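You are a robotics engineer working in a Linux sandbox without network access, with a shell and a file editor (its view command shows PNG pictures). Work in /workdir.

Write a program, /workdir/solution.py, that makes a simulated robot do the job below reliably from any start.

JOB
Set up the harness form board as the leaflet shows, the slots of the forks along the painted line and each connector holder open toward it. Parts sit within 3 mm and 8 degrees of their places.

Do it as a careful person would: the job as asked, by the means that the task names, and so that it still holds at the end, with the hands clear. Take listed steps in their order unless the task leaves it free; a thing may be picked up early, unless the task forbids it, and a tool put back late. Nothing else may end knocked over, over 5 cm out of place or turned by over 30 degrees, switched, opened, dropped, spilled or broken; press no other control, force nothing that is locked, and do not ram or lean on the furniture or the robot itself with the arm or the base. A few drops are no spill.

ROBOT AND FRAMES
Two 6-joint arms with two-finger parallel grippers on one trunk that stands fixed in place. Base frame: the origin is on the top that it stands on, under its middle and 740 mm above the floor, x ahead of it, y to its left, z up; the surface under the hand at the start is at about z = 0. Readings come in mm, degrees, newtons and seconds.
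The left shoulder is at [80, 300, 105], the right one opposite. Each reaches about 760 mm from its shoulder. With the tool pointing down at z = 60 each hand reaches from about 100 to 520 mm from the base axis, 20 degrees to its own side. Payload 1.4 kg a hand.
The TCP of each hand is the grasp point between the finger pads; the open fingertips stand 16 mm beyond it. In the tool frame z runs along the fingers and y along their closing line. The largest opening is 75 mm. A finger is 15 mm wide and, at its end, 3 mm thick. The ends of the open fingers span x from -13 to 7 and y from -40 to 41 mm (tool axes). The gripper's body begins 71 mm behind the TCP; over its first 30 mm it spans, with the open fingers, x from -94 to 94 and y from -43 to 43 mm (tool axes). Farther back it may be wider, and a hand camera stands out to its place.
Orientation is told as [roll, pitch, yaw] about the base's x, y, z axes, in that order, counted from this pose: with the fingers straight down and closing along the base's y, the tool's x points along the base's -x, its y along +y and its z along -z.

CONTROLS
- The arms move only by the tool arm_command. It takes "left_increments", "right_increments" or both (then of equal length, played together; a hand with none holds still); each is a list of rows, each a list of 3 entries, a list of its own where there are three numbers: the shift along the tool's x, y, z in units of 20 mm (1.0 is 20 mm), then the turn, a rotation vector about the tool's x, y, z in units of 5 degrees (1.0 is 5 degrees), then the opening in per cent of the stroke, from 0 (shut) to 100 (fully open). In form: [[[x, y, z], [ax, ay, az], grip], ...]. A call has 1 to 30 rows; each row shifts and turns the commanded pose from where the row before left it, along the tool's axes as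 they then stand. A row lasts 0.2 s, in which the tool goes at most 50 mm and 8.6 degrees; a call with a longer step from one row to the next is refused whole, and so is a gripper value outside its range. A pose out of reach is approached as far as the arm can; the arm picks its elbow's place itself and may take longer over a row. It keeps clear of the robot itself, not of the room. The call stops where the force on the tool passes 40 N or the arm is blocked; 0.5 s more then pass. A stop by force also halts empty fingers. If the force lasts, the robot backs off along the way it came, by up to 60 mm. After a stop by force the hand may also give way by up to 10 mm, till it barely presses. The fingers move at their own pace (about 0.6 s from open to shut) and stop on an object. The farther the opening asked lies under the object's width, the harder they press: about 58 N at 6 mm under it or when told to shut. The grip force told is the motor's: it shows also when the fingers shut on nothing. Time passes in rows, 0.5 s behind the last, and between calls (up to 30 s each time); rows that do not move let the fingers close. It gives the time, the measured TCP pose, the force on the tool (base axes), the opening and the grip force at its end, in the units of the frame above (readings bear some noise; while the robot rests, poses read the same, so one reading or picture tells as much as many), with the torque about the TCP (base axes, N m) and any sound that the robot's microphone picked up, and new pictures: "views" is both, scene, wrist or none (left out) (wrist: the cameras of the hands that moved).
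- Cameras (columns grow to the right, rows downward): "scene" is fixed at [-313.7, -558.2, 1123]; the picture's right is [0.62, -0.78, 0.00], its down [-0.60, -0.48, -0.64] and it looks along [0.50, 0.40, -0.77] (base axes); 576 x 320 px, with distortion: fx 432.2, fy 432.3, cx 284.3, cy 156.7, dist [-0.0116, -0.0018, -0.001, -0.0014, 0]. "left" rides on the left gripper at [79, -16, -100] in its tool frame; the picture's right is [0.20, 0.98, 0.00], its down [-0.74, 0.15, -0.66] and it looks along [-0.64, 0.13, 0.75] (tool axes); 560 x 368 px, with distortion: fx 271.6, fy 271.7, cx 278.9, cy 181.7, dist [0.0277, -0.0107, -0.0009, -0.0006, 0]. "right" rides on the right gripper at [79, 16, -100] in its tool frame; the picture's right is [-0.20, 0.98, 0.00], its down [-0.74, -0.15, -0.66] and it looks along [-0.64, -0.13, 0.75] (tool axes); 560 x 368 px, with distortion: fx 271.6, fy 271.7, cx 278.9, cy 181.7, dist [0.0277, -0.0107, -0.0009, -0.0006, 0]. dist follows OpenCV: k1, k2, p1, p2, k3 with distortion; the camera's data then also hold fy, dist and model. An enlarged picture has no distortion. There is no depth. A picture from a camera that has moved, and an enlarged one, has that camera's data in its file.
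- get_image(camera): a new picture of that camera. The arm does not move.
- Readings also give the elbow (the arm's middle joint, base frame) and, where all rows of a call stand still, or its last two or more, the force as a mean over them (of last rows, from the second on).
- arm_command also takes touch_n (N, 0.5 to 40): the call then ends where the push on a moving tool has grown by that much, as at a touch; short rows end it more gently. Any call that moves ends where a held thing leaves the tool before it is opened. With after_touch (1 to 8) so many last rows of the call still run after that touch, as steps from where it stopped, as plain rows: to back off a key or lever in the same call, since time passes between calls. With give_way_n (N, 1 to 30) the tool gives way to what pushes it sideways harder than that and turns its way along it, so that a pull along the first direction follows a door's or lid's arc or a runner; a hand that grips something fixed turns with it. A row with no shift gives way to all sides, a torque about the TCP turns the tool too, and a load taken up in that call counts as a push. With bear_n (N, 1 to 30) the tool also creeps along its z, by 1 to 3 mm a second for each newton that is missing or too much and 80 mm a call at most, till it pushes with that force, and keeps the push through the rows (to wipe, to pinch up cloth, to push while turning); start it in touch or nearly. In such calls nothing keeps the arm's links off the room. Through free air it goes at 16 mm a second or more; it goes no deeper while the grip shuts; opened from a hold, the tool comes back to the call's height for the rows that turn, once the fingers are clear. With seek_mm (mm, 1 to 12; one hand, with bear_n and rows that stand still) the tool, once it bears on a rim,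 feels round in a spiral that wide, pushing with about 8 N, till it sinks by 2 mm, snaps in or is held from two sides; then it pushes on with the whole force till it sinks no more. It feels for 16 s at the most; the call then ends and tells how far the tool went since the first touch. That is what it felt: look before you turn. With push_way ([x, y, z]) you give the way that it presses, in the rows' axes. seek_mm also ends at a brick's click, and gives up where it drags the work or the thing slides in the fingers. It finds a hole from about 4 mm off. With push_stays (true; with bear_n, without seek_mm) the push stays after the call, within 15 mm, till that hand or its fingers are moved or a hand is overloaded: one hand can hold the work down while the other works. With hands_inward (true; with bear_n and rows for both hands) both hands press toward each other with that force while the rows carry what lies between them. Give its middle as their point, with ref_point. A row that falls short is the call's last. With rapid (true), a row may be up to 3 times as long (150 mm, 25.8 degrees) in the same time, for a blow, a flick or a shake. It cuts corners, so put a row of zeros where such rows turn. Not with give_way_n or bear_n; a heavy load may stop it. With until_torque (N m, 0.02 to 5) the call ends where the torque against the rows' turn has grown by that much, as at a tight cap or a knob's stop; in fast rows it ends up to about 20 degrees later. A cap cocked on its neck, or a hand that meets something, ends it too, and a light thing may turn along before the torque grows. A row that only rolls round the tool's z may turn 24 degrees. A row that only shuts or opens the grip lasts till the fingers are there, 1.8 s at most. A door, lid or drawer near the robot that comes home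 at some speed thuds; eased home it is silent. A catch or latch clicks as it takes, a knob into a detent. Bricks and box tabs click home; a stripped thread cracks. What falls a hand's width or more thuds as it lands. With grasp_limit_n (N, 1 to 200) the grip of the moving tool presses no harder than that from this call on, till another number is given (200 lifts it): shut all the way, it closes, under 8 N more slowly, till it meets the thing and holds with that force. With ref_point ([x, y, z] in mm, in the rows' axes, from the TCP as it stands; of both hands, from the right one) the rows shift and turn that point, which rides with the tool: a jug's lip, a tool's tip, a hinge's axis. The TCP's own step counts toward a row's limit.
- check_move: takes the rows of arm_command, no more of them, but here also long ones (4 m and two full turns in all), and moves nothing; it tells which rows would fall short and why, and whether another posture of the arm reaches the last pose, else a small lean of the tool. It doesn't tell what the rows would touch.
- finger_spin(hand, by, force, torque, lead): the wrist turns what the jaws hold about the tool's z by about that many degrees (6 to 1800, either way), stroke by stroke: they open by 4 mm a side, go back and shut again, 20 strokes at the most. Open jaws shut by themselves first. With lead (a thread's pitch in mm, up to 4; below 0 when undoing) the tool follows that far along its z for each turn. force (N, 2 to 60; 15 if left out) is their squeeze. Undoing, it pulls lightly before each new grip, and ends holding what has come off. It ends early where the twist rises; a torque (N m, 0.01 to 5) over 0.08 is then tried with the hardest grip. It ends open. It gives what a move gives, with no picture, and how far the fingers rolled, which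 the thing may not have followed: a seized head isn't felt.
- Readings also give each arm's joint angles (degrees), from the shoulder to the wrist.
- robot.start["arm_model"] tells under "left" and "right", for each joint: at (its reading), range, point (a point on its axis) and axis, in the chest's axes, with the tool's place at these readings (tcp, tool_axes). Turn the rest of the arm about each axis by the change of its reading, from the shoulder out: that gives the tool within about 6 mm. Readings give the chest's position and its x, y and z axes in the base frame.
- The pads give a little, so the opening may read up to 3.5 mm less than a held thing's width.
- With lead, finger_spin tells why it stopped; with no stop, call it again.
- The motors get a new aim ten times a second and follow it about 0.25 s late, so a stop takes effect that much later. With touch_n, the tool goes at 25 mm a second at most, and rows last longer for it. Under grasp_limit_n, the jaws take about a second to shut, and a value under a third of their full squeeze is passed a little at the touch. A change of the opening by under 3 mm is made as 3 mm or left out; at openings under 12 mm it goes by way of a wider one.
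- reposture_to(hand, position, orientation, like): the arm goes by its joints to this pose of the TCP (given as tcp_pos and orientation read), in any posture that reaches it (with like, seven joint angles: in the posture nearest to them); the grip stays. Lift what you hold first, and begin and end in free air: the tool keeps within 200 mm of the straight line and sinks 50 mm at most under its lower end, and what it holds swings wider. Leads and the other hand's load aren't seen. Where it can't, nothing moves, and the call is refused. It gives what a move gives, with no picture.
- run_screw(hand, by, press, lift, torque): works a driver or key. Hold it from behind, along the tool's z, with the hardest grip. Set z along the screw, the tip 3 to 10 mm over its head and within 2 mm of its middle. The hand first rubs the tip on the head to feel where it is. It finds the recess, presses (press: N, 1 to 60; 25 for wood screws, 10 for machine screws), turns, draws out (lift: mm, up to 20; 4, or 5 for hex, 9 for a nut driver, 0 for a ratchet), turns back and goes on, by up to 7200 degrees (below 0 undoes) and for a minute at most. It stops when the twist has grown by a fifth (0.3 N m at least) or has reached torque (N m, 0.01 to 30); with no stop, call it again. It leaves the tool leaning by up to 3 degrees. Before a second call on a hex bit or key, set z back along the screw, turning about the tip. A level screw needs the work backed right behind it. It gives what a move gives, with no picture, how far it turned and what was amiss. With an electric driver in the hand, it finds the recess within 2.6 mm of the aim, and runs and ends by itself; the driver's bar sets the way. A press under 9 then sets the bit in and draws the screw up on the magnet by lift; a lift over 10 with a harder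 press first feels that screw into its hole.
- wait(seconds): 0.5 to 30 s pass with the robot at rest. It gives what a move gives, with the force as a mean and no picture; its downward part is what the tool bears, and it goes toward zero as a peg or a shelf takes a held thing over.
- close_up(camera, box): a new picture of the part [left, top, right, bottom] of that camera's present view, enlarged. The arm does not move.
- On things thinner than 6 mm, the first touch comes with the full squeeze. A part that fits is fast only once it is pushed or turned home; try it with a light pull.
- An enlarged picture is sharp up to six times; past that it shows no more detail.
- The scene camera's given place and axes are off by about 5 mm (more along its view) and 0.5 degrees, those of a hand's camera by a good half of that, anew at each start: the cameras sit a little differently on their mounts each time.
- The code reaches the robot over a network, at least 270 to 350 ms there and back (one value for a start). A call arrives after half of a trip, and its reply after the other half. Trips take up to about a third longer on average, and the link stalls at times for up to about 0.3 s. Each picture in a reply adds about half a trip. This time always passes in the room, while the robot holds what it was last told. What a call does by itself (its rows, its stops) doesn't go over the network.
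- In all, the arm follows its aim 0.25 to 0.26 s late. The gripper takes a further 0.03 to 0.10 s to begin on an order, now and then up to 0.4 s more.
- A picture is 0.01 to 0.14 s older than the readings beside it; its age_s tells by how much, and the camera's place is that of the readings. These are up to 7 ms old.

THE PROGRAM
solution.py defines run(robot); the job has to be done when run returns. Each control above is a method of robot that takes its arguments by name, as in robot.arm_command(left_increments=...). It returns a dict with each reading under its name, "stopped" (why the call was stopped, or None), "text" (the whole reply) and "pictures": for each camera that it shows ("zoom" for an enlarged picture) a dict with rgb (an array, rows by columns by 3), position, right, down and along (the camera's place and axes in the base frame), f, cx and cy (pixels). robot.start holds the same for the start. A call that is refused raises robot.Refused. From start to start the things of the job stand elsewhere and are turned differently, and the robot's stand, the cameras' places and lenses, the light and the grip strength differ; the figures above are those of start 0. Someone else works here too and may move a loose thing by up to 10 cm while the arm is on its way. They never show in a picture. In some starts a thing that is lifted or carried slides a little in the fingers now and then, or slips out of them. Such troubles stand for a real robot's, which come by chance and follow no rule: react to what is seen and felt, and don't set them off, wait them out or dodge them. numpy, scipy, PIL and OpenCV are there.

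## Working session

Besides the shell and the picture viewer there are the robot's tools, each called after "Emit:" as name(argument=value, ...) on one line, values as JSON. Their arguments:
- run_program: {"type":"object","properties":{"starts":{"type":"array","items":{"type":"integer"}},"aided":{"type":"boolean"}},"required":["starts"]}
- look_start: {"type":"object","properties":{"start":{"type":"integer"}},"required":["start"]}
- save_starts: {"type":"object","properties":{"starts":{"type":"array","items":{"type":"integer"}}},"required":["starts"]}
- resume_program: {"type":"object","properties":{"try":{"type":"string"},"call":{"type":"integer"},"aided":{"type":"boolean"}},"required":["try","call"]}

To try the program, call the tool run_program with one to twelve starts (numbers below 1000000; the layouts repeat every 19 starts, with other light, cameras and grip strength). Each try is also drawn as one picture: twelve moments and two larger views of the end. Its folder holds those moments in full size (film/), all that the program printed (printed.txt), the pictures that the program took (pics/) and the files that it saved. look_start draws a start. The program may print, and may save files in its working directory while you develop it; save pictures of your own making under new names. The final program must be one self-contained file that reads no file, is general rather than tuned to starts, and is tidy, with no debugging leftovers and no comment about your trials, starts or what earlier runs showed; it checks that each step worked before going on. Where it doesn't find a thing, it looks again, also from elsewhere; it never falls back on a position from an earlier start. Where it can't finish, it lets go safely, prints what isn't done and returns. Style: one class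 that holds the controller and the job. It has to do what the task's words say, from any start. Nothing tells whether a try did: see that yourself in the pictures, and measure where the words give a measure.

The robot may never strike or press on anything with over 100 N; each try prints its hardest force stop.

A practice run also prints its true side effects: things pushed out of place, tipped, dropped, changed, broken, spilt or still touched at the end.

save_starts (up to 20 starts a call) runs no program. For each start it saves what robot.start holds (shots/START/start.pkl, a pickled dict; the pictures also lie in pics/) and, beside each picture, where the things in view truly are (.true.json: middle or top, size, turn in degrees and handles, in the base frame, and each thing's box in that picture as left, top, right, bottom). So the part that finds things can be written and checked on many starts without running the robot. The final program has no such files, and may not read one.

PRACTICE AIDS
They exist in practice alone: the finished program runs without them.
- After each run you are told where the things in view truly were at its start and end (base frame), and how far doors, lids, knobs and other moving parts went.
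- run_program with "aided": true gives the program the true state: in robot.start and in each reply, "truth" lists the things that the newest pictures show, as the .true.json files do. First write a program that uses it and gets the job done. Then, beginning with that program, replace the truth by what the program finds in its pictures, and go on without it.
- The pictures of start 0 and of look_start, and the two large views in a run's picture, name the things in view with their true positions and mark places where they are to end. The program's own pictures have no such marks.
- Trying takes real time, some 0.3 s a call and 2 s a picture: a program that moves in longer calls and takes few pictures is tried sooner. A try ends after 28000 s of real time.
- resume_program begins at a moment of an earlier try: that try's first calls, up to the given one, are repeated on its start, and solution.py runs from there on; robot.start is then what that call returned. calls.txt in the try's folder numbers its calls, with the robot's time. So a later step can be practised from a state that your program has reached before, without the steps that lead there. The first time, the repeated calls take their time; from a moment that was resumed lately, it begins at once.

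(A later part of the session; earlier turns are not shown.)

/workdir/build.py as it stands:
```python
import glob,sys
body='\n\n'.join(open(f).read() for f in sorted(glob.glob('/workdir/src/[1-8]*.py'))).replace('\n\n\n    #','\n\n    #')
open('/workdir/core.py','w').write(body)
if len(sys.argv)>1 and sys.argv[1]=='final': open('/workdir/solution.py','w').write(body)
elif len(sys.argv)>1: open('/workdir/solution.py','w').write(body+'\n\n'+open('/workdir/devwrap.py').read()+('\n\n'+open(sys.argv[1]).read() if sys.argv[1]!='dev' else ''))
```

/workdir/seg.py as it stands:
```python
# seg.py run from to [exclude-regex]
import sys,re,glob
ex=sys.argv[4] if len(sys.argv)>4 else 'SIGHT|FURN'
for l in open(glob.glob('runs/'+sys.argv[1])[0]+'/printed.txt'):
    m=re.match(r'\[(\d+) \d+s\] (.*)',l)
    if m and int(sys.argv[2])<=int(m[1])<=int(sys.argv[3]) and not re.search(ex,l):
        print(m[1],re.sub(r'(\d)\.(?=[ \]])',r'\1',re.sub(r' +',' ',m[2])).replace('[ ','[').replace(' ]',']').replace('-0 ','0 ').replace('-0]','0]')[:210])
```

```bash
cd /workdir && python build.py final && wc -l solution.py && awk 'length>120' solution.py | head && python -c "import ast;ast.parse(open('solution.py').read())"
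```

```text
1950 solution.py
```

```bash
cd /workdir && python seg.py 028_start168 398 420 | cut -c1-220 | head -70
```

```text
398 ID blue at [-0.1 78.1 35.4] tilt 0.5 yaw 90.3 | err [-0.2 0.5 -0.6] dtilt 0.5 dyaw 0.5 doubt 0.29 lead 0.25 0 dist 198 0.3s
398 NEXT blue 1.7s ('blue at [-135.4 -277 7.9] tilt 90.0 yaw -64.8 up [1 0 0] | err [0.7 0.4 -0.1] dtilt 0.0', array([0., 0]))
398 PLAN blue 0.2s 65 ['right lean -55 close 180 tip [-1 0 41] -> [0 0 5] up']
404 ID blue at [-138.6 -275.7 8] tilt 89.7 yaw 18.6 up [1 0.03 0.01] | err [-2.5 1.6 0] dtilt -0.3 doubt 0.33 lead 0.25 0 dist 194 0.4s
404 PLAN blue 0.2s 63 ['right lean -55 close 180 tip [-1 0 41] -> [0 0 5] up']
406 glide True miss [-0.5 1.4 0.5] [-0.1 -0.1 0.3] F [-0.1 -1.2 2.4] op 46.0 
407 glide True miss [1.8 0.2 0.7] [0.3 0 -0.5] F [-0.3 1.2 2.1] op 46.0 
408 glide True miss [0.4 0.8 0.9] [0.3 0 -0.4] F [2.2 0.4 -1.1] op 46.0 
409 glide True miss [-0.4 0.7 1.2] [-0.2 0 -0.1] F [-0.8 1.1 1.8] op 46.0 
410 glide True miss [-1.2 0.4 0] [-0.1 0.1 -0.1] F [0.4 1.8 2.4] op 46.0 
411 FINGERS 0 -> 25.2 49.7 F [-2.9 1.6 0.6]
412 glide True miss [0.4 -0.1 -3.1] [-0.2 -0.2 0.1] F [0.7 0.6 -2.8] op 25.2 
412 TAKE None ['right']
414 REPLY ['heard: thud', 'stopped in row 6 (right hand): the held thing left the tool; the commanded pose is now the measured one']
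414 LOSE blue [-131 -272 30]
414 INSPECT [-131 -272 30] 0
417 BLOB right blue [-143 -287 23] True
418 ID blue at [-132.4 -284.5 7.9] tilt 90.1 yaw -146.3 up [1 -0.01 0] | err [0.3 0.2 -0.1] dtilt 0.1 doubt 0.09 lead 0.25 0 dist 231 0.3s
418 NEXT blue 3.4s ('blue at [-132.4 -284.5 7.9] tilt 90.0 yaw -56.4 up [1 0 0] | err [0.3 0.2 -0.1] dtilt 0.0', array([0., 0]))
418 PLAN blue 1.1s 105 ['right lean -65 close 180 tip [-1 0 41] -> [0 0 5] up']
```

Emit:
run_program(starts=[5026,5027,5028,5029,5030,5031,5032,5033,5034,5040], aided=false)

```text
start 5026: the program ran to its end; ended at 654 s after 420 calls; force stops 0; side effects: none; picture: runs/029_start5026/film.png
truly, at the start (base frame, mm): routing fork middle [242.0, 786.0, 31.0], turned -88.0 degrees; routing fork middle [237.0, 731.0, 31.0], turned 124.0 degrees; routing fork middle [316.0, -16.0, 8.0], turned 92.0 degrees; routing fork middle [179.0, 11.0, 31.0], turned -175.0 degrees; corner post middle [88.0, 646.0, 31.0], turned 34.0 degrees; corner post middle [318.0, 785.0, 31.0], turned -133.0 degrees; corner post middle [419.0, 353.0, 31.0], turned -56.0 degrees; red connector holder middle [120.0, 425.0, 22.0], turned 177.0 degrees; green connector holder middle [453.0, -18.0, 22.0], turned -169.0 degrees; black connector holder middle [60.0, 118.0, 22.0], turned 177.0 degrees; blue fuse middle [333.0, -258.0, 25.0], turned -86.0 degrees; red fuse middle [330.0, -218.0, 25.0], turned -86.0 degrees; fuse box cover middle [404.0, -418.0, 31.0], turned -86.0 degrees; orange fuse middle [283.0, -261.0, 25.0], turned -86.0 degrees; orange fuse middle [328.0, -178.0, 25.0], turned -86.0 degrees; green fuse middle [280.0, -221.0, 25.0], turned -86.0 degrees
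truly, at the end (base frame, mm): routing fork middle [278.0, 423.0, 36.0], turned -86.0 degrees; routing fork middle [283.0, 345.0, 36.0], turned 93.0 degrees; routing fork middle [218.0, 263.0, 36.0], turned 94.0 degrees; routing fork middle [213.0, 341.0, 36.0], turned -86.0 degrees; corner post middle [208.0, 419.0, 36.0], turned 4.0 degrees; corner post middle [358.0, 272.0, 36.0], turned -178.0 degrees; corner post middle [288.0, 267.0, 36.0], turned -86.0 degrees; red connector holder middle [273.0, 501.0, 27.0], turned -86.0 degrees; green connector holder middle [363.0, 194.0, 27.0], turned 94.0 degrees; black connector holder middle [224.0, 186.0, 27.0], turned 94.0 degrees; yellow fuse middle [233.0, -264.0, 25.0], turned -86.0 degrees; orange fuse middle [283.0, -261.0, 25.0], turned -86.0 degrees; yellow fuse middle [231.0, -224.0, 25.0], turned -86.0 degrees; green fuse middle [280.0, -221.0, 25.0], turned -86.0 degrees; yellow fuse middle [228.0, -184.0, 25.0], turned -86.0 degrees; fuse block middle [280.0, -221.0, 10.0], turned -86.0 degrees

start 5027: the program ran to its end; ended at 524 s after 351 calls; force stops 0; side effects: none; picture: runs/029_start5027/film.png
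truly, at the start (base frame, mm): routing fork middle [492.0, 338.0, 31.0], turned 140.0 degrees; routing fork middle [147.0, 566.0, 31.0], turned 106.0 degrees; routing fork middle [494.0, 126.0, 31.0], turned -30.0 degrees; routing fork middle [491.0, 23.0, 31.0], turned 168.0 degrees; corner post middle [128.0, 475.0, 31.0], turned 2.0 degrees; corner post middle [515.0, 439.0, 31.0], turned 38.0 degrees; corner post middle [541.0, -17.0, 31.0], turned -90.0 degrees; green connector holder middle [218.0, -102.0, 22.0], turned -128.0 degrees; black connector holder middle [226.0, 265.0, 22.0], turned -70.0 degrees; red fuse middle [338.0, -297.0, 25.0], turned -92.0 degrees; orange fuse middle [340.0, -257.0, 25.0], turned -92.0 degrees; blue fuse middle [336.0, -337.0, 25.0], turned -92.0 degrees; green fuse middle [288.0, -295.0, 25.0], turned -92.0 degrees; orange fuse middle [286.0, -335.0, 25.0], turned -92.0 degrees; fuse block middle [288.0, -295.0, 10.0], turned -92.0 degrees; yellow fuse middle [238.0, -293.0, 25.0], turned -92.0 degrees
truly, at the end (base frame, mm): routing fork middle [353.0, 267.0, 36.0], turned 87.0 degrees; routing fork middle [356.0, 346.0, 36.0], turned 88.0 degrees; routing fork middle [283.0, 271.0, 36.0], turned -93.0 degrees; routing fork middle [279.0, 193.0, 36.0], turned 87.0 degrees; corner post middle [349.0, 189.0, 36.0], turned -92.0 degrees; corner post middle [286.0, 349.0, 36.0], turned 87.0 degrees; corner post middle [419.0, 187.0, 36.0], turned -93.0 degrees; red connector holder middle [359.0, 424.0, 27.0], turned -93.0 degrees; green connector holder middle [416.0, 109.0, 27.0], turned 88.0 degrees; black connector holder middle [276.0, 115.0, 27.0], turned 87.0 degrees; yellow fuse middle [238.0, -293.0, 25.0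], turned -92.0 degrees; green fuse middle [288.0, -295.0, 25.0], turned -92.0 degrees; yellow fuse middle [240.0, -253.0, 25.0], turned -92.0 degrees; orange fuse middle [286.0, -335.0, 25.0], turned -92.0 degrees; green fuse middle [290.0, -255.0, 25.0], turned -92.0 degrees; red fuse middle [338.0, -297.0, 25.0], turned -92.0 degrees

start 5028: the program ran to its end; ended at 745 s after 477 calls; force stops 0; side effects: none; picture: runs/029_start5028/film.png
truly, at the start (base frame, mm): routing fork middle [166.0, 191.0, 31.0], turned -127.0 degrees; routing fork middle [156.0, -72.0, 31.0], turned 39.0 degrees; routing fork middle [461.0, -268.0, 13.0], turned -41.0 degrees; routing fork middle [379.0, -488.0, 31.0], turned -100.0 degrees; corner post middle [437.0, 282.0, 31.0], turned -169.0 degrees; corner post middle [485.0, 253.0, 31.0], turned -26.0 degrees; corner post middle [320.0, -301.0, 31.0], turned -176.0 degrees; red connector holder middle [195.0, 103.0, 22.0], turned 87.0 degrees; green connector holder middle [476.0, -211.0, 16.0], turned 119.0 degrees; black connector holder middle [206.0, -425.0, 22.0], turned -141.0 degrees; peg block middle [417.0, -386.0, 11.0], turned -81.0 degrees; peg block middle [331.0, 200.0, 11.0], turned -87.0 degrees; form board leaflet middle [623.0, -12.0, 133.0], turned -89.0 degrees; red fuse middle [370.0, -660.0, 25.0], turned -87.0 degrees; fuse block middle [320.0, -662.0, 10.0], turned -87.0 degrees; blue fuse middle [372.0, -699.0, 25.0], turned -87.0 degrees
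truly, at the end (base frame, mm): routing fork middle [258.0, -100.0, 36.0], turned 93.0 degrees; routing fork middle [323.0, -18.0, 36.0], turned 93.0 degrees; routing fork middle [327.0, -96.0, 36.0], turned -87.0 degrees; routing fork middle [262.0, -178.0, 36.0], turned 93.0 degrees; corner post middle [253.0, -22.0, 36.0], turned -175.0 degrees; corner post middle [332.0, -174.0, 36.0], turned -87.0 degrees; corner post middle [402.0, -170.0, 36.0], turned -85.0 degrees; red connector holder middle [318.0, 60.0, 27.0], turned -87.0 degrees; green connector holder middle [406.0, -248.0, 27.0], turned 93.0 degrees; black connector holder middle [266.0, -256.0, 27.0], turned 93.0 degrees; peg block middle [331.0, 200.0, 11.0], turned -87.0 degrees; peg block middle [417.0, -386.0, 11.0], turned -81.0 degrees; yellow fuse middle [268.0, -625.0, 25.0], turned -87.0 degrees

start 5029: the program ran to its end; ended at 748 s after 449 calls; force stops 0; side effects: none; picture: runs/029_start5029/film.png
truly, at the start (base frame, mm): routing fork middle [465.0, 246.0, 31.0], turned 39.0 degrees; routing fork middle [490.0, 141.0, 31.0], turned -132.0 degrees; routing fork middle [193.0, -189.0, 31.0], turned 46.0 degrees; routing fork middle [482.0, 29.0, 31.0], turned -101.0 degrees; corner post middle [169.0, 108.0, 11.0], turned 98.0 degrees; corner post middle [471.0, 376.0, 31.0], turned -54.0 degrees; corner post middle [528.0, -183.0, 31.0], turned -74.0 degrees; red connector holder middle [301.0, 449.0, 22.0], turned -109.0 degrees; green connector holder middle [426.0, -417.0, 22.0], turned 32.0 degrees; black connector holder middle [337.0, -218.0, 16.0], turned 104.0 degrees; peg block middle [391.0, -297.0, 11.0], turned -84.0 degrees; peg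 block middle [335.0, 291.0, 11.0], turned -84.0 degrees; orange fuse middle [403.0, -526.0, 25.0], turned -84.0 degrees; green fuse middle [354.0, -531.0, 25.0], turned -84.0 degrees; yellow fuse middle [304.0, -536.0, 25.0], turned -84.0 degrees; red fuse middle [407.0, -566.0, 25.0], turned -84.0 degrees
truly, at the end (base frame, mm): routing fork middle [335.0, 73.0, 36.0], turned -85.0 degrees; routing fork middle [273.0, -11.0, 36.0], turned -84.0 degrees; routing fork middle [280.0, -90.0, 36.0], turned 96.0 degrees; routing fork middle [343.0, -5.0, 36.0], turned -84.0 degrees; corner post middle [420.0, -75.0, 36.0], turned -84.0 degrees; corner post middle [266.0, 66.0, 36.0], turned -86.0 degrees; corner post middle [350.0, -82.0, 36.0], turned -86.0 degrees; red connector holder middle [328.0, 151.0, 27.0], turned -84.0 degrees; green connector holder middle [428.0, -153.0, 27.0], turned 96.0 degrees; black connector holder middle [288.0, -167.0, 27.0], turned 96.0 degrees; peg block middle [335.0, 291.0, 11.0], turned -84.0 degrees; peg block middle [391.0, -297.0, 11.0], turned -84.0 degrees; yellow fuse middle [304.0, -536.0, 25.0], turned -84.0 degrees; green fuse middle [354.0, -531.0, 25.0], turned -84.0 degrees; orange fuse middle [403.0, -526.0, 25.0], turned -84.0 degrees; yellow fuse middle [308.0, -576.0, 25.0], turned -84.0 degrees

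start 5030: the program ran to its end; ended at 672 s after 430 calls; force stops 0; side effects: none; picture: runs/029_start5030/film.png
truly, at the start (base frame, mm): routing fork middle [247.0, 337.0, 13.0], turned -4.0 degrees; routing fork middle [125.0, 149.0, 31.0], turned -131.0 degrees; routing fork middle [125.0, 0.0, 31.0], turned 50.0 degrees; routing fork middle [334.0, -294.0, 31.0], turned 91.0 degrees; corner post middle [174.0, 112.0, 31.0], turned -57.0 degrees; corner post middle [121.0, 413.0, 31.0], turned -96.0 degrees; corner post middle [126.0, -143.0, 31.0], turned -102.0 degrees; red connector holder middle [416.0, 311.0, 16.0], turned -58.0 degrees; green connector holder middle [297.0, -109.0, 17.0], turned -45.0 degrees; black connector holder middle [435.0, -159.0, 22.0], turned -166.0 degrees; peg block middle [359.0, 397.0, 11.0], turned -96.0 degrees; peg block middle [297.0, -190.0, 11.0], turned -96.0 degrees; orange fuse middle [263.0, -418.0, 25.0], turned -96.0 degrees; red fuse middle [259.0, -458.0, 25.0], turned -96.0 degrees; green fuse middle [213.0, -413.0, 25.0], turned -96.0 degrees; green fuse middle [209.0, -452.0, 25.0], turned -96.0 degrees
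truly, at the end (base frame, mm): routing fork middle [239.0, 113.0, 36.0], turned -96.0 degrees; routing fork middle [316.0, 183.0, 36.0], turned -96.0 degrees; routing fork middle [308.0, 105.0, 36.0], turned 84.0 degrees; routing fork middle [231.0, 35.0, 36.0], turned 85.0 degrees; corner post middle [247.0, 190.0, 36.0], turned -5.0 degrees; corner post middle [300.0, 28.0, 36.0], turned -96.0 degrees; corner post middle [369.0, 20.0, 36.0], turned -97.0 degrees; red connector holder middle [324.0, 261.0, 27.0], turned -96.0 degrees; green connector holder middle [361.0, -57.0, 27.0], turned 84.0 degrees; black connector holder middle [222.0, -42.0, 27.0], turned 84.0 degrees; orange fuse middle [263.0, -418.0, 25.0], turned -96.0 degrees; green fuse middle [213.0, -413.0, 25.0], turned -96.0 degrees; yellow fuse middle [164.0, -407.0, 25.0], turned -96.0 degrees; peg block middle [297.0, -190.0, 11.0], turned -96.0 degrees; red fuse middle [259.0, -458.0, 25.0], turned -96.0 degrees; green fuse middle [209.0, -452.0, 25.0], turned -96.0 degrees

start 5031: the program ran to its end; ended at 735 s after 453 calls; force stops 0; side effects: none; picture: runs/029_start5031/film.png
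truly, at the start (base frame, mm): routing fork middle [570.0, 592.0, 31.0], turned -92.0 degrees; routing fork middle [176.0, 548.0, 31.0], turned 4.0 degrees; routing fork middle [192.0, -51.0, 31.0], turned -102.0 degrees; routing fork middle [479.0, 131.0, 31.0], turned -17.0 degrees; corner post middle [100.0, 501.0, 31.0], turned 112.0 degrees; corner post middle [505.0, 683.0, 31.0], turned -135.0 degrees; corner post middle [313.0, -91.0, 31.0], turned 36.0 degrees; red connector holder middle [502.0, 294.0, 22.0], turned 73.0 degrees; green connector holder middle [218.0, 77.0, 15.0], turned -123.0 degrees; black connector holder middle [177.0, 234.0, 15.0], turned 74.0 degrees; blue fuse middle [298.0, -299.0, 25.0], turned -95.0 degrees; red fuse middle [301.0, -260.0, 25.0], turned -95.0 degrees; orange fuse middle [305.0, -220.0, 25.0], turned -95.0 degrees; orange fuse middle [248.0, -295.0, 25.0], turned -95.0 degrees; green fuse middle [251.0, -255.0, 25.0], turned -95.0 degrees; green fuse middle [255.0, -216.0, 25.0], turned -95.0 degrees
truly, at the end (base frame, mm): routing fork middle [262.0, 233.0, 36.0], turned -95.0 degrees; routing fork middle [337.0, 305.0, 36.0], turned -95.0 degrees; routing fork middle [268.0, 310.0, 36.0], turned 86.0 degrees; routing fork middle [344.0, 382.0, 36.0], turned 85.0 degrees; corner post middle [331.0, 227.0, 36.0], turned 84.0 degrees; corner post middle [274.0, 388.0, 36.0], turned 177.0 degrees; corner post middle [401.0, 221.0, 36.0], turned 86.0 degrees; red connector holder middle [350.0, 460.0, 27.0], turned -94.0 degrees; green connector holder middle [394.0, 143.0, 27.0], turned 85.0 degrees; black connector holder middle [255.0, 155.0, 27.0], turned 85.0 degrees; orange fuse middle [248.0, -295.0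, 25.0], turned -95.0 degrees; green fuse middle [251.0, -255.0, 25.0], turned -95.0 degrees; blue fuse middle [298.0, -299.0, 25.0], turned -95.0 degrees; yellow fuse middle [198.0, -291.0, 25.0], turned -95.0 degrees; red fuse middle [301.0, -260.0, 25.0], turned -95.0 degrees; yellow fuse middle [202.0, -251.0, 25.0], turned -95.0 degrees

start 5032: the program ran to its end; ended at 638 s after 407 calls; force stops 0; side effects: none; picture: runs/029_start5032/film.png
truly, at the start (base frame, mm): routing fork middle [166.0, 426.0, 31.0], turned 62.0 degrees; routing fork middle [389.0, 324.0, 31.0], turned 74.0 degrees; routing fork middle [389.0, -323.0, 31.0], turned 13.0 degrees; routing fork middle [208.0, -125.0, 31.0], turned -66.0 degrees; corner post middle [169.0, 222.0, 11.0], turned 109.0 degrees; corner post middle [456.0, 315.0, 31.0], turned 57.0 degrees; corner post middle [224.0, -70.0, 31.0], turned -16.0 degrees; red connector holder middle [463.0, 368.0, 22.0], turned 112.0 degrees; green connector holder middle [580.0, -226.0, 22.0], turned -31.0 degrees; black connector holder middle [452.0, -98.0, 22.0], turned 103.0 degrees; orange fuse middle [385.0, -420.0, 25.0], turned -85.0 degrees; peg block middle [374.0, -190.0, 11.0], turned -85.0 degrees; peg block middle [320.0, 397.0, 11.0], turned -85.0 degrees; green fuse middle [335.0, -425.0, 25.0], turned -85.0 degrees; red fuse middle [388.0, -460.0, 25.0], turned -85.0 degrees; green fuse middle [339.0, -465.0, 25.0], turned -85.0 degrees
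truly, at the end (base frame, mm): routing fork middle [320.0, 179.0, 36.0], turned -85.0 degrees; routing fork middle [257.0, 95.0, 36.0], turned 95.0 degrees; routing fork middle [265.0, 18.0, 36.0], turned 95.0 degrees; routing fork middle [327.0, 101.0, 36.0], turned -84.0 degrees; corner post middle [250.0, 173.0, 36.0], turned -85.0 degrees; corner post middle [404.0, 30.0, 36.0], turned 5.0 degrees; corner post middle [334.0, 24.0, 36.0], turned 4.0 degrees; red connector holder middle [313.0, 257.0, 27.0], turned -85.0 degrees; green connector holder middle [411.0, -48.0, 27.0], turned 95.0 degrees; black connector holder middle [272.0, -60.0, 27.0], turned 95.0 degrees; orange fuse middle [385.0, -420.0, 25.0], turned -85.0 degrees; peg block middle [320.0, 397.0, 11.0], turned -85.0 degrees; peg block middle [374.0, -190.0, 11.0], turned -85.0 degrees; red fuse middle [388.0, -460.0, 25.0], turned -85.0 degrees; fuse block middle [339.0, -465.0, 10.0], turned -85.0 degrees

start 5033: the program ran to its end; ended at 777 s after 485 calls; force stops 0; side effects: none; picture: runs/029_start5033/film.png
truly, at the start (base frame, mm): routing fork middle [381.0, 259.0, 31.0], turned -76.0 degrees; routing fork middle [431.0, -11.0, 31.0], turned 54.0 degrees; routing fork middle [402.0, -351.0, 31.0], turned -21.0 degrees; routing fork middle [389.0, -560.0, 31.0], turned -71.0 degrees; corner post middle [322.0, 257.0, 31.0], turned 78.0 degrees; corner post middle [310.0, 91.0, 19.0], turned -173.0 degrees; corner post middle [463.0, -301.0, 31.0], turned 47.0 degrees; red connector holder middle [118.0, 106.0, 22.0], turned -21.0 degrees; green connector holder middle [475.0, -180.0, 16.0], turned -6.0 degrees; peg block middle [373.0, -426.0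, 11.0], turned -83.0 degrees; peg block middle [304.0, 160.0, 11.0], turned -83.0 degrees; form board leaflet middle [613.0, -115.0, 133.0], turned -92.0 degrees; orange fuse middle [390.0, -656.0, 25.0], turned -83.0 degrees; green fuse middle [340.0, -661.0, 25.0], turned -83.0 degrees; yellow fuse middle [290.0, -667.0, 25.0], turned -83.0 degrees; red fuse middle [394.0, -695.0, 25.0], turned -83.0 degrees
truly, at the end (base frame, mm): routing fork middle [310.0, -58.0, 36.0], turned -84.0 degrees; routing fork middle [249.0, -143.0, 36.0], turned 98.0 degrees; routing fork middle [258.0, -221.0, 36.0], turned -83.0 degrees; routing fork middle [319.0, -135.0, 36.0], turned 97.0 degrees; corner post middle [240.0, -66.0, 36.0], turned 6.0 degrees; corner post middle [328.0, -213.0, 36.0], turned -172.0 degrees; corner post middle [397.0, -205.0, 36.0], turned 95.0 degrees; red connector holder middle [301.0, 20.0, 27.0], turned -83.0 degrees; green connector holder middle [406.0, -282.0, 27.0], turned 96.0 degrees; black connector holder middle [267.0, -298.0, 27.0], turned 97.0 degrees; peg block middle [304.0, 160.0, 11.0], turned -83.0 degrees; peg block middle [373.0, -426.0, 11.0], turned -83.0 degrees

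start 5034: the program ran to its end; ended at 643 s after 391 calls; force stops 0; side effects: none; picture: runs/029_start5034/film.png
truly, at the start (base frame, mm): routing fork middle [438.0, 127.0, 31.0], turned -158.0 degrees; routing fork middle [430.0, 246.0, 31.0], turned -118.0 degrees; routing fork middle [76.0, -139.0, 31.0], turned 170.0 degrees; routing fork middle [174.0, -250.0, 31.0], turned 135.0 degrees; corner post middle [424.0, 418.0, 31.0], turned 5.0 degrees; corner post middle [155.0, 218.0, 31.0], turned -70.0 degrees; corner post middle [459.0, -198.0, 31.0], turned 50.0 degrees; red connector holder middle [364.0, 479.0, 22.0], turned -17.0 degrees; green connector holder middle [252.0, -305.0, 16.0], turned 96.0 degrees; black connector holder middle [421.0, -103.0, 22.0], turned -114.0 degrees; peg block middle [322.0, -208.0, 11.0], turned -87.0 degrees; peg block middle [287.0, 381.0, 11.0], turned -87.0 degrees; orange fuse middle [326.0, -438.0, 25.0], turned -87.0 degrees; green fuse middle [276.0, -441.0, 25.0], turned -87.0 degrees; red fuse middle [328.0, -478.0, 25.0], turned -87.0 degrees; form board leaflet middle [586.0, 151.0, 133.0], turned -92.0 degrees
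truly, at the end (base frame, mm): routing fork middle [284.0, 85.0, 36.0], turned 93.0 degrees; routing fork middle [280.0, 163.0, 36.0], turned 93.0 degrees; routing fork middle [215.0, 81.0, 36.0], turned -86.0 degrees; routing fork middle [220.0, 3.0, 36.0], turned -86.0 degrees; corner post middle [289.0, 7.0, 36.0], turned -87.0 degrees; corner post middle [210.0, 159.0, 36.0], turned -86.0 degrees; corner post middle [359.0, 12.0, 36.0], turned 90.0 degrees; red connector holder middle [275.0, 241.0, 27.0], turned -87.0 degrees; green connector holder middle [364.0, -66.0, 27.0], turned 93.0 degrees; black connector holder middle [224.0, -74.0, 27.0], turned 93.0 degrees; green fuse middle [276.0, -441.0, 25.0], turned -87.0 degrees; yellow fuse middle [226.0, -444.0, 25.0], turned -87.0 degrees; peg block middle [287.0, 381.0, 11.0], turned -87.0 degrees; orange fuse middle [326.0, -438.0, 25.0], turned -87.0 degrees; peg block middle [322.0, -208.0, 11.0], turned -87.0 degrees; fuse block middle [278.0, -481.0, 10.0], turned -87.0 degrees

start 5040: the program ran to its end; ended at 621 s after 391 calls; force stops 0; side effects: none; picture: runs/029_start5040/film.png
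truly, at the start (base frame, mm): routing fork middle [128.0, 712.0, 31.0], turned 128.0 degrees; routing fork middle [85.0, 549.0, 31.0], turned -104.0 degrees; routing fork middle [125.0, 36.0, 31.0], turned -97.0 degrees; routing fork middle [145.0, 283.0, 31.0], turned -169.0 degrees; corner post middle [510.0, 649.0, 31.0], turned 87.0 degrees; corner post middle [180.0, 232.0, 31.0], turned -97.0 degrees; green connector holder middle [394.0, 128.0, 22.0], turned -54.0 degrees; black connector holder middle [221.0, -71.0, 22.0], turned 14.0 degrees; blue fuse middle [327.0, -257.0, 25.0], turned -90.0 degrees; red fuse middle [327.0, -217.0, 25.0], turned -90.0 degrees; fuse box cover middle [388.0, -422.0, 31.0], turned -90.0 degrees; orange fuse middle [277.0, -258.0, 25.0], turned -90.0 degrees; orange fuse middle [326.0, -177.0, 25.0], turned -90.0 degrees; green fuse middle [277.0, -218.0, 25.0], turned -90.0 degrees; form board leaflet middle [563.0, 376.0, 133.0], turned -85.0 degrees; fuse block middle [277.0, -218.0, 10.0], turned -90.0 degrees
truly, at the end (base frame, mm): routing fork middle [242.0, 269.0, 36.0], turned -90.0 degrees; routing fork middle [311.0, 425.0, 36.0], turned -89.0 degrees; routing fork middle [312.0, 348.0, 36.0], turned -90.0 degrees; routing fork middle [242.0, 347.0, 36.0], turned -90.0 degrees; corner post middle [313.0, 270.0, 36.0], turned -2.0 degrees; corner post middle [382.0, 270.0, 36.0], turned 91.0 degrees; corner post middle [241.0, 425.0, 36.0], turned -90.0 degrees; red connector holder middle [311.0, 504.0, 27.0], turned -90.0 degrees; green connector holder middle [383.0, 192.0, 27.0], turned 91.0 degrees; black connector holder middle [243.0, 191.0, 27.0], turned 91.0 degrees; yellow fuse middle [227.0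, -258.0, 25.0], turned -90.0 degrees; orange fuse middle [277.0, -258.0, 25.0], turned -90.0 degrees; yellow fuse middle [227.0, -218.0, 25.0], turned -90.0 degrees; green fuse middle [277.0, -218.0, 25.0], turned -90.0 degrees; blue fuse middle [327.0, -257.0, 25.0], turned -90.0 degrees; red fuse middle [327.0, -217.0, 25.0], turned -90.0 degrees
```

```bash
cd /workdir && ls runs/029_start5026; for d in runs/029_*; do echo "== $d"; cat $d/printed.txt | head; done; head -5 runs/029_start5026/calls.txt | cut -c1-200
```

```text
calls.txt
film
film.png
pics
printed.txt
solution.py
== runs/029_start5026
== runs/029_start5027
== runs/029_start5028
== runs/029_start5029
== runs/029_start5030
== runs/029_start5031
== runs/029_start5032
== runs/029_start5033
== runs/029_start5034
== runs/029_start5040
1 2.9 s arm_command
2 5.7 s arm_command
3 7.9 s arm_command
4 8.2 s get_image
5 11.1 s arm_command
```

View /workdir/runs/029_start5040/film.png

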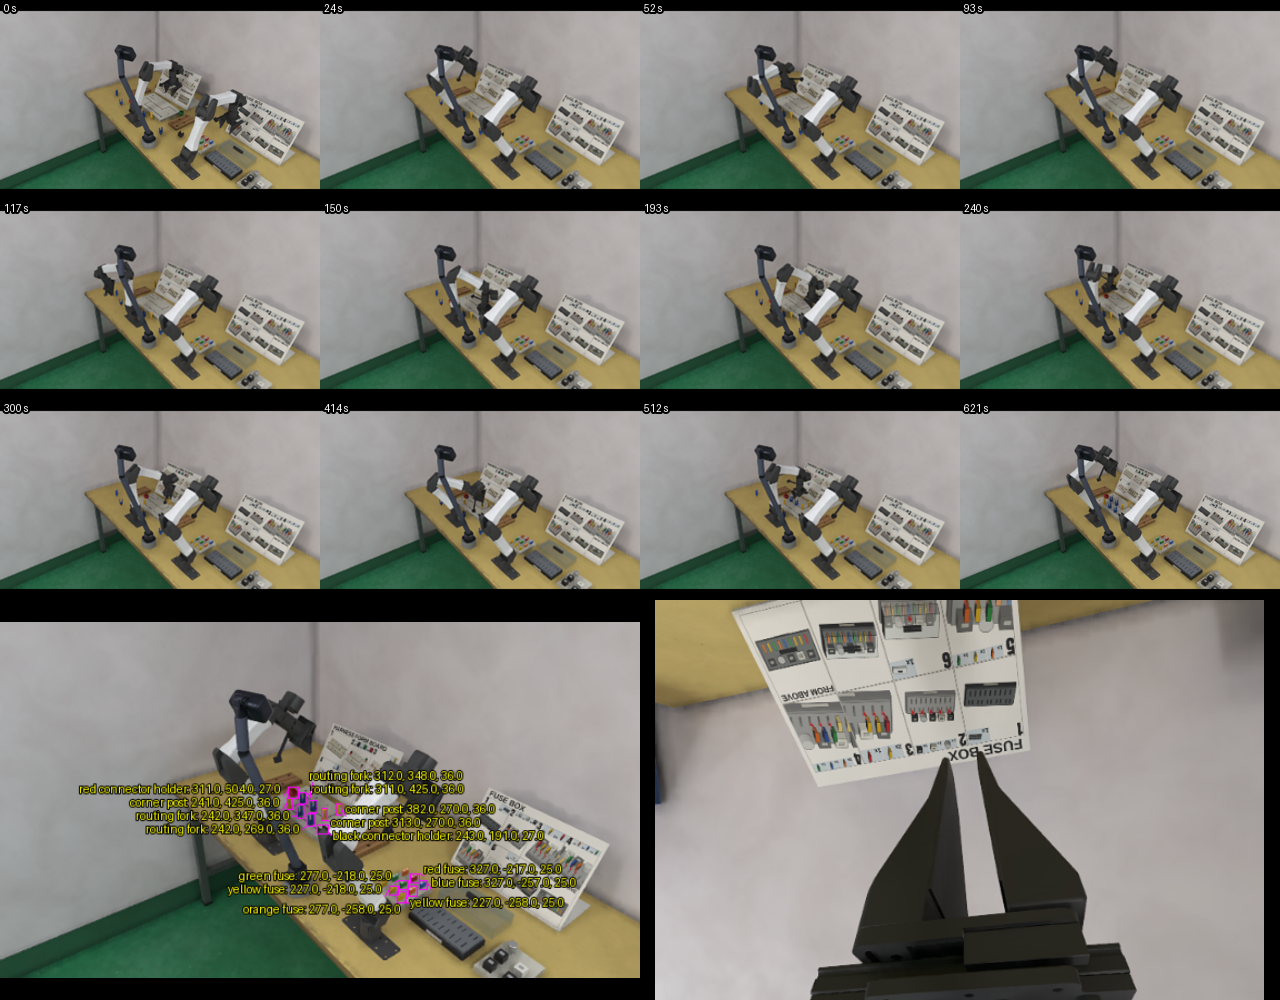

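```bash
cd /workdir && cp solution.py sol_029.py && cp -r src src_bak29
cat > chk.py <<'E'
"""Measure an end list (x,y,z,turn for 4 forks, 3 posts, red, green, black) against the leaflet's pattern."""
import sys, re, itertools, numpy as np
H=lambda r,c: np.array([70*(1-r),78*(2-c)],float)
F=[(1,1),(1,2),(2,2),(2,3)];P=[(0,3),(1,3),(2,1)];Q=[(1,0),(0,4),(2,4)]
for line in sys.stdin:
    v=[float(x) for x in line.split()]
    if not v: continue
    name=int(v[0]); a=np.array(v[1:]).reshape(10,4)
    def fit(A,B):
        ca,cb=A.mean(0),B.mean(0); M=(A-ca).T@(B-cb); t=np.arctan2(M[0,1]-M[1,0],M[0,0]+M[1,1])
        R=np.array([[np.cos(t),-np.sin(t)],[np.sin(t),np.cos(t)]]); return R,cb-R@ca,np.degrees(t)
    R,t,yaw=fit(np.array([H(*q) for q in Q]),a[7:,:2])
    loc=(a[:,:2]-t)@R
    holes=[min(F if i<4 else P if i<7 else [Q[i-7]],key=lambda h:np.linalg.norm(H(*h)-loc[i])) for i in range(10)]
    A=np.array([H(*h) for h in holes]); R,t,yaw=fit(A,a[:,:2]); err=np.linalg.norm(A@R.T+t-a[:,:2],axis=1)
    w=lambda d,m:(d+m/2)%m-m/2
    dy=[w(a[i,3]-yaw+90,180) for i in range(4)]+[w(a[7,3]-yaw+90,360),w(a[8,3]-yaw-90,360),w(a[9,3]-yaw-90,360)]
    dz=a[:,2]-np.array([36]*7+[27]*3)
    print(name,'holes',len(set(holes)),'max xy %.1f  max z %.1f  max turn %.1f'%(err.max(),abs(dz).max(),np.abs(dy).max()))
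E
python chk.py <<'E'
5026 278 423 36 -86 283 345 36 93 218 263 36 94 213 341 36 -86 208 419 36 4 358 272 36 -178 288 267 36 -86 273 501 27 -86 363 194 27 94 224 186 27 94
5027 353 267 36 87 356 346 36 88 283 271 36 -93 279 193 36 87 349 189 36 -92 286 349 36 87 419 187 36 -93 359 424 27 -93 416 109 27 88 276 115 27 87
5028 258 -100 36 93 323 -18 36 93 327 -96 36 -87 262 -178 36 93 253 -22 36 -175 332 -174 36 -87 402 -170 36 -85 318 60 27 -87 406 -248 27 93 266 -256 27 93
5029 335 73 36 -85 273 -11 36 -84 280 -90 36 96 343 -5 36 -84 420 -75 36 -84 266 66 36 -86 350 -82 36 -86 328 151 27 -84 428 -153 27 96 288 -167 27 96
5030 239 113 36 -96 316 183 36 -96 308 105 36 84 231 35 36 85 247 190 36 -5 300 28 36 -96 369 20 36 -97 324 261 27 -96 361 -57 27 84 222 -42 27 84
5031 262 233 36 -95 337 305 36 -95 268 310 36 86 344 382 36 85 331 227 36 84 274 388 36 177 401 221 36 86 350 460 27 -94 394 143 27 85 255 155 27 85
5032 320 179 36 -85 257 95 36 95 265 18 36 95 327 101 36 -84 250 173 36 -85 404 30 36 5 334 24 36 4 313 257 27 -85 411 -48 27 95 272 -60 27 95
5033 310 -58 36 -84 249 -143 36 98 258 -221 36 -83 319 -135 36 97 240 -66 36 6 328 -213 36 -172 397 -205 36 95 301 20 27 -83 406 -282 27 96 267 -298 27 97
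5034 284 85 36 93 280 163 36 93 215 81 36 -86 220 3 36 -86 289 7 36 -87 210 159 36 -86 359 12 36 90 275 241 27 -87 364 -66 27 93 224 -74 27 93
5040 242 269 36 -90 311 425 36 -89 312 348 36 -90 242 347 36 -90 313 270 36 -2 382 270 36 91 241 425 36 -90 311 504 27 -90 383 192 27 91 243 191 27 91
E
```

```text
5026 holes 10 max xy 1.1  max z 0.0  max turn 0.7
5027 holes 10 max xy 0.9  max z 0.0  max turn 0.5
5028 holes 10 max xy 0.5  max z 0.0  max turn 0.3
5029 holes 10 max xy 1.1  max z 0.0  max turn 0.6
5030 holes 10 max xy 0.8  max z 0.0  max turn 1.0
5031 holes 10 max xy 0.8  max z 0.0  max turn 0.7
5032 holes 10 max xy 0.8  max z 0.0  max turn 0.8
5033 holes 10 max xy 0.4  max z 0.0  max turn 1.4
5034 holes 10 max xy 0.7  max z 0.0  max turn 0.5
5040 holes 10 max xy 0.7  max z 0.0  max turn 0.6
```

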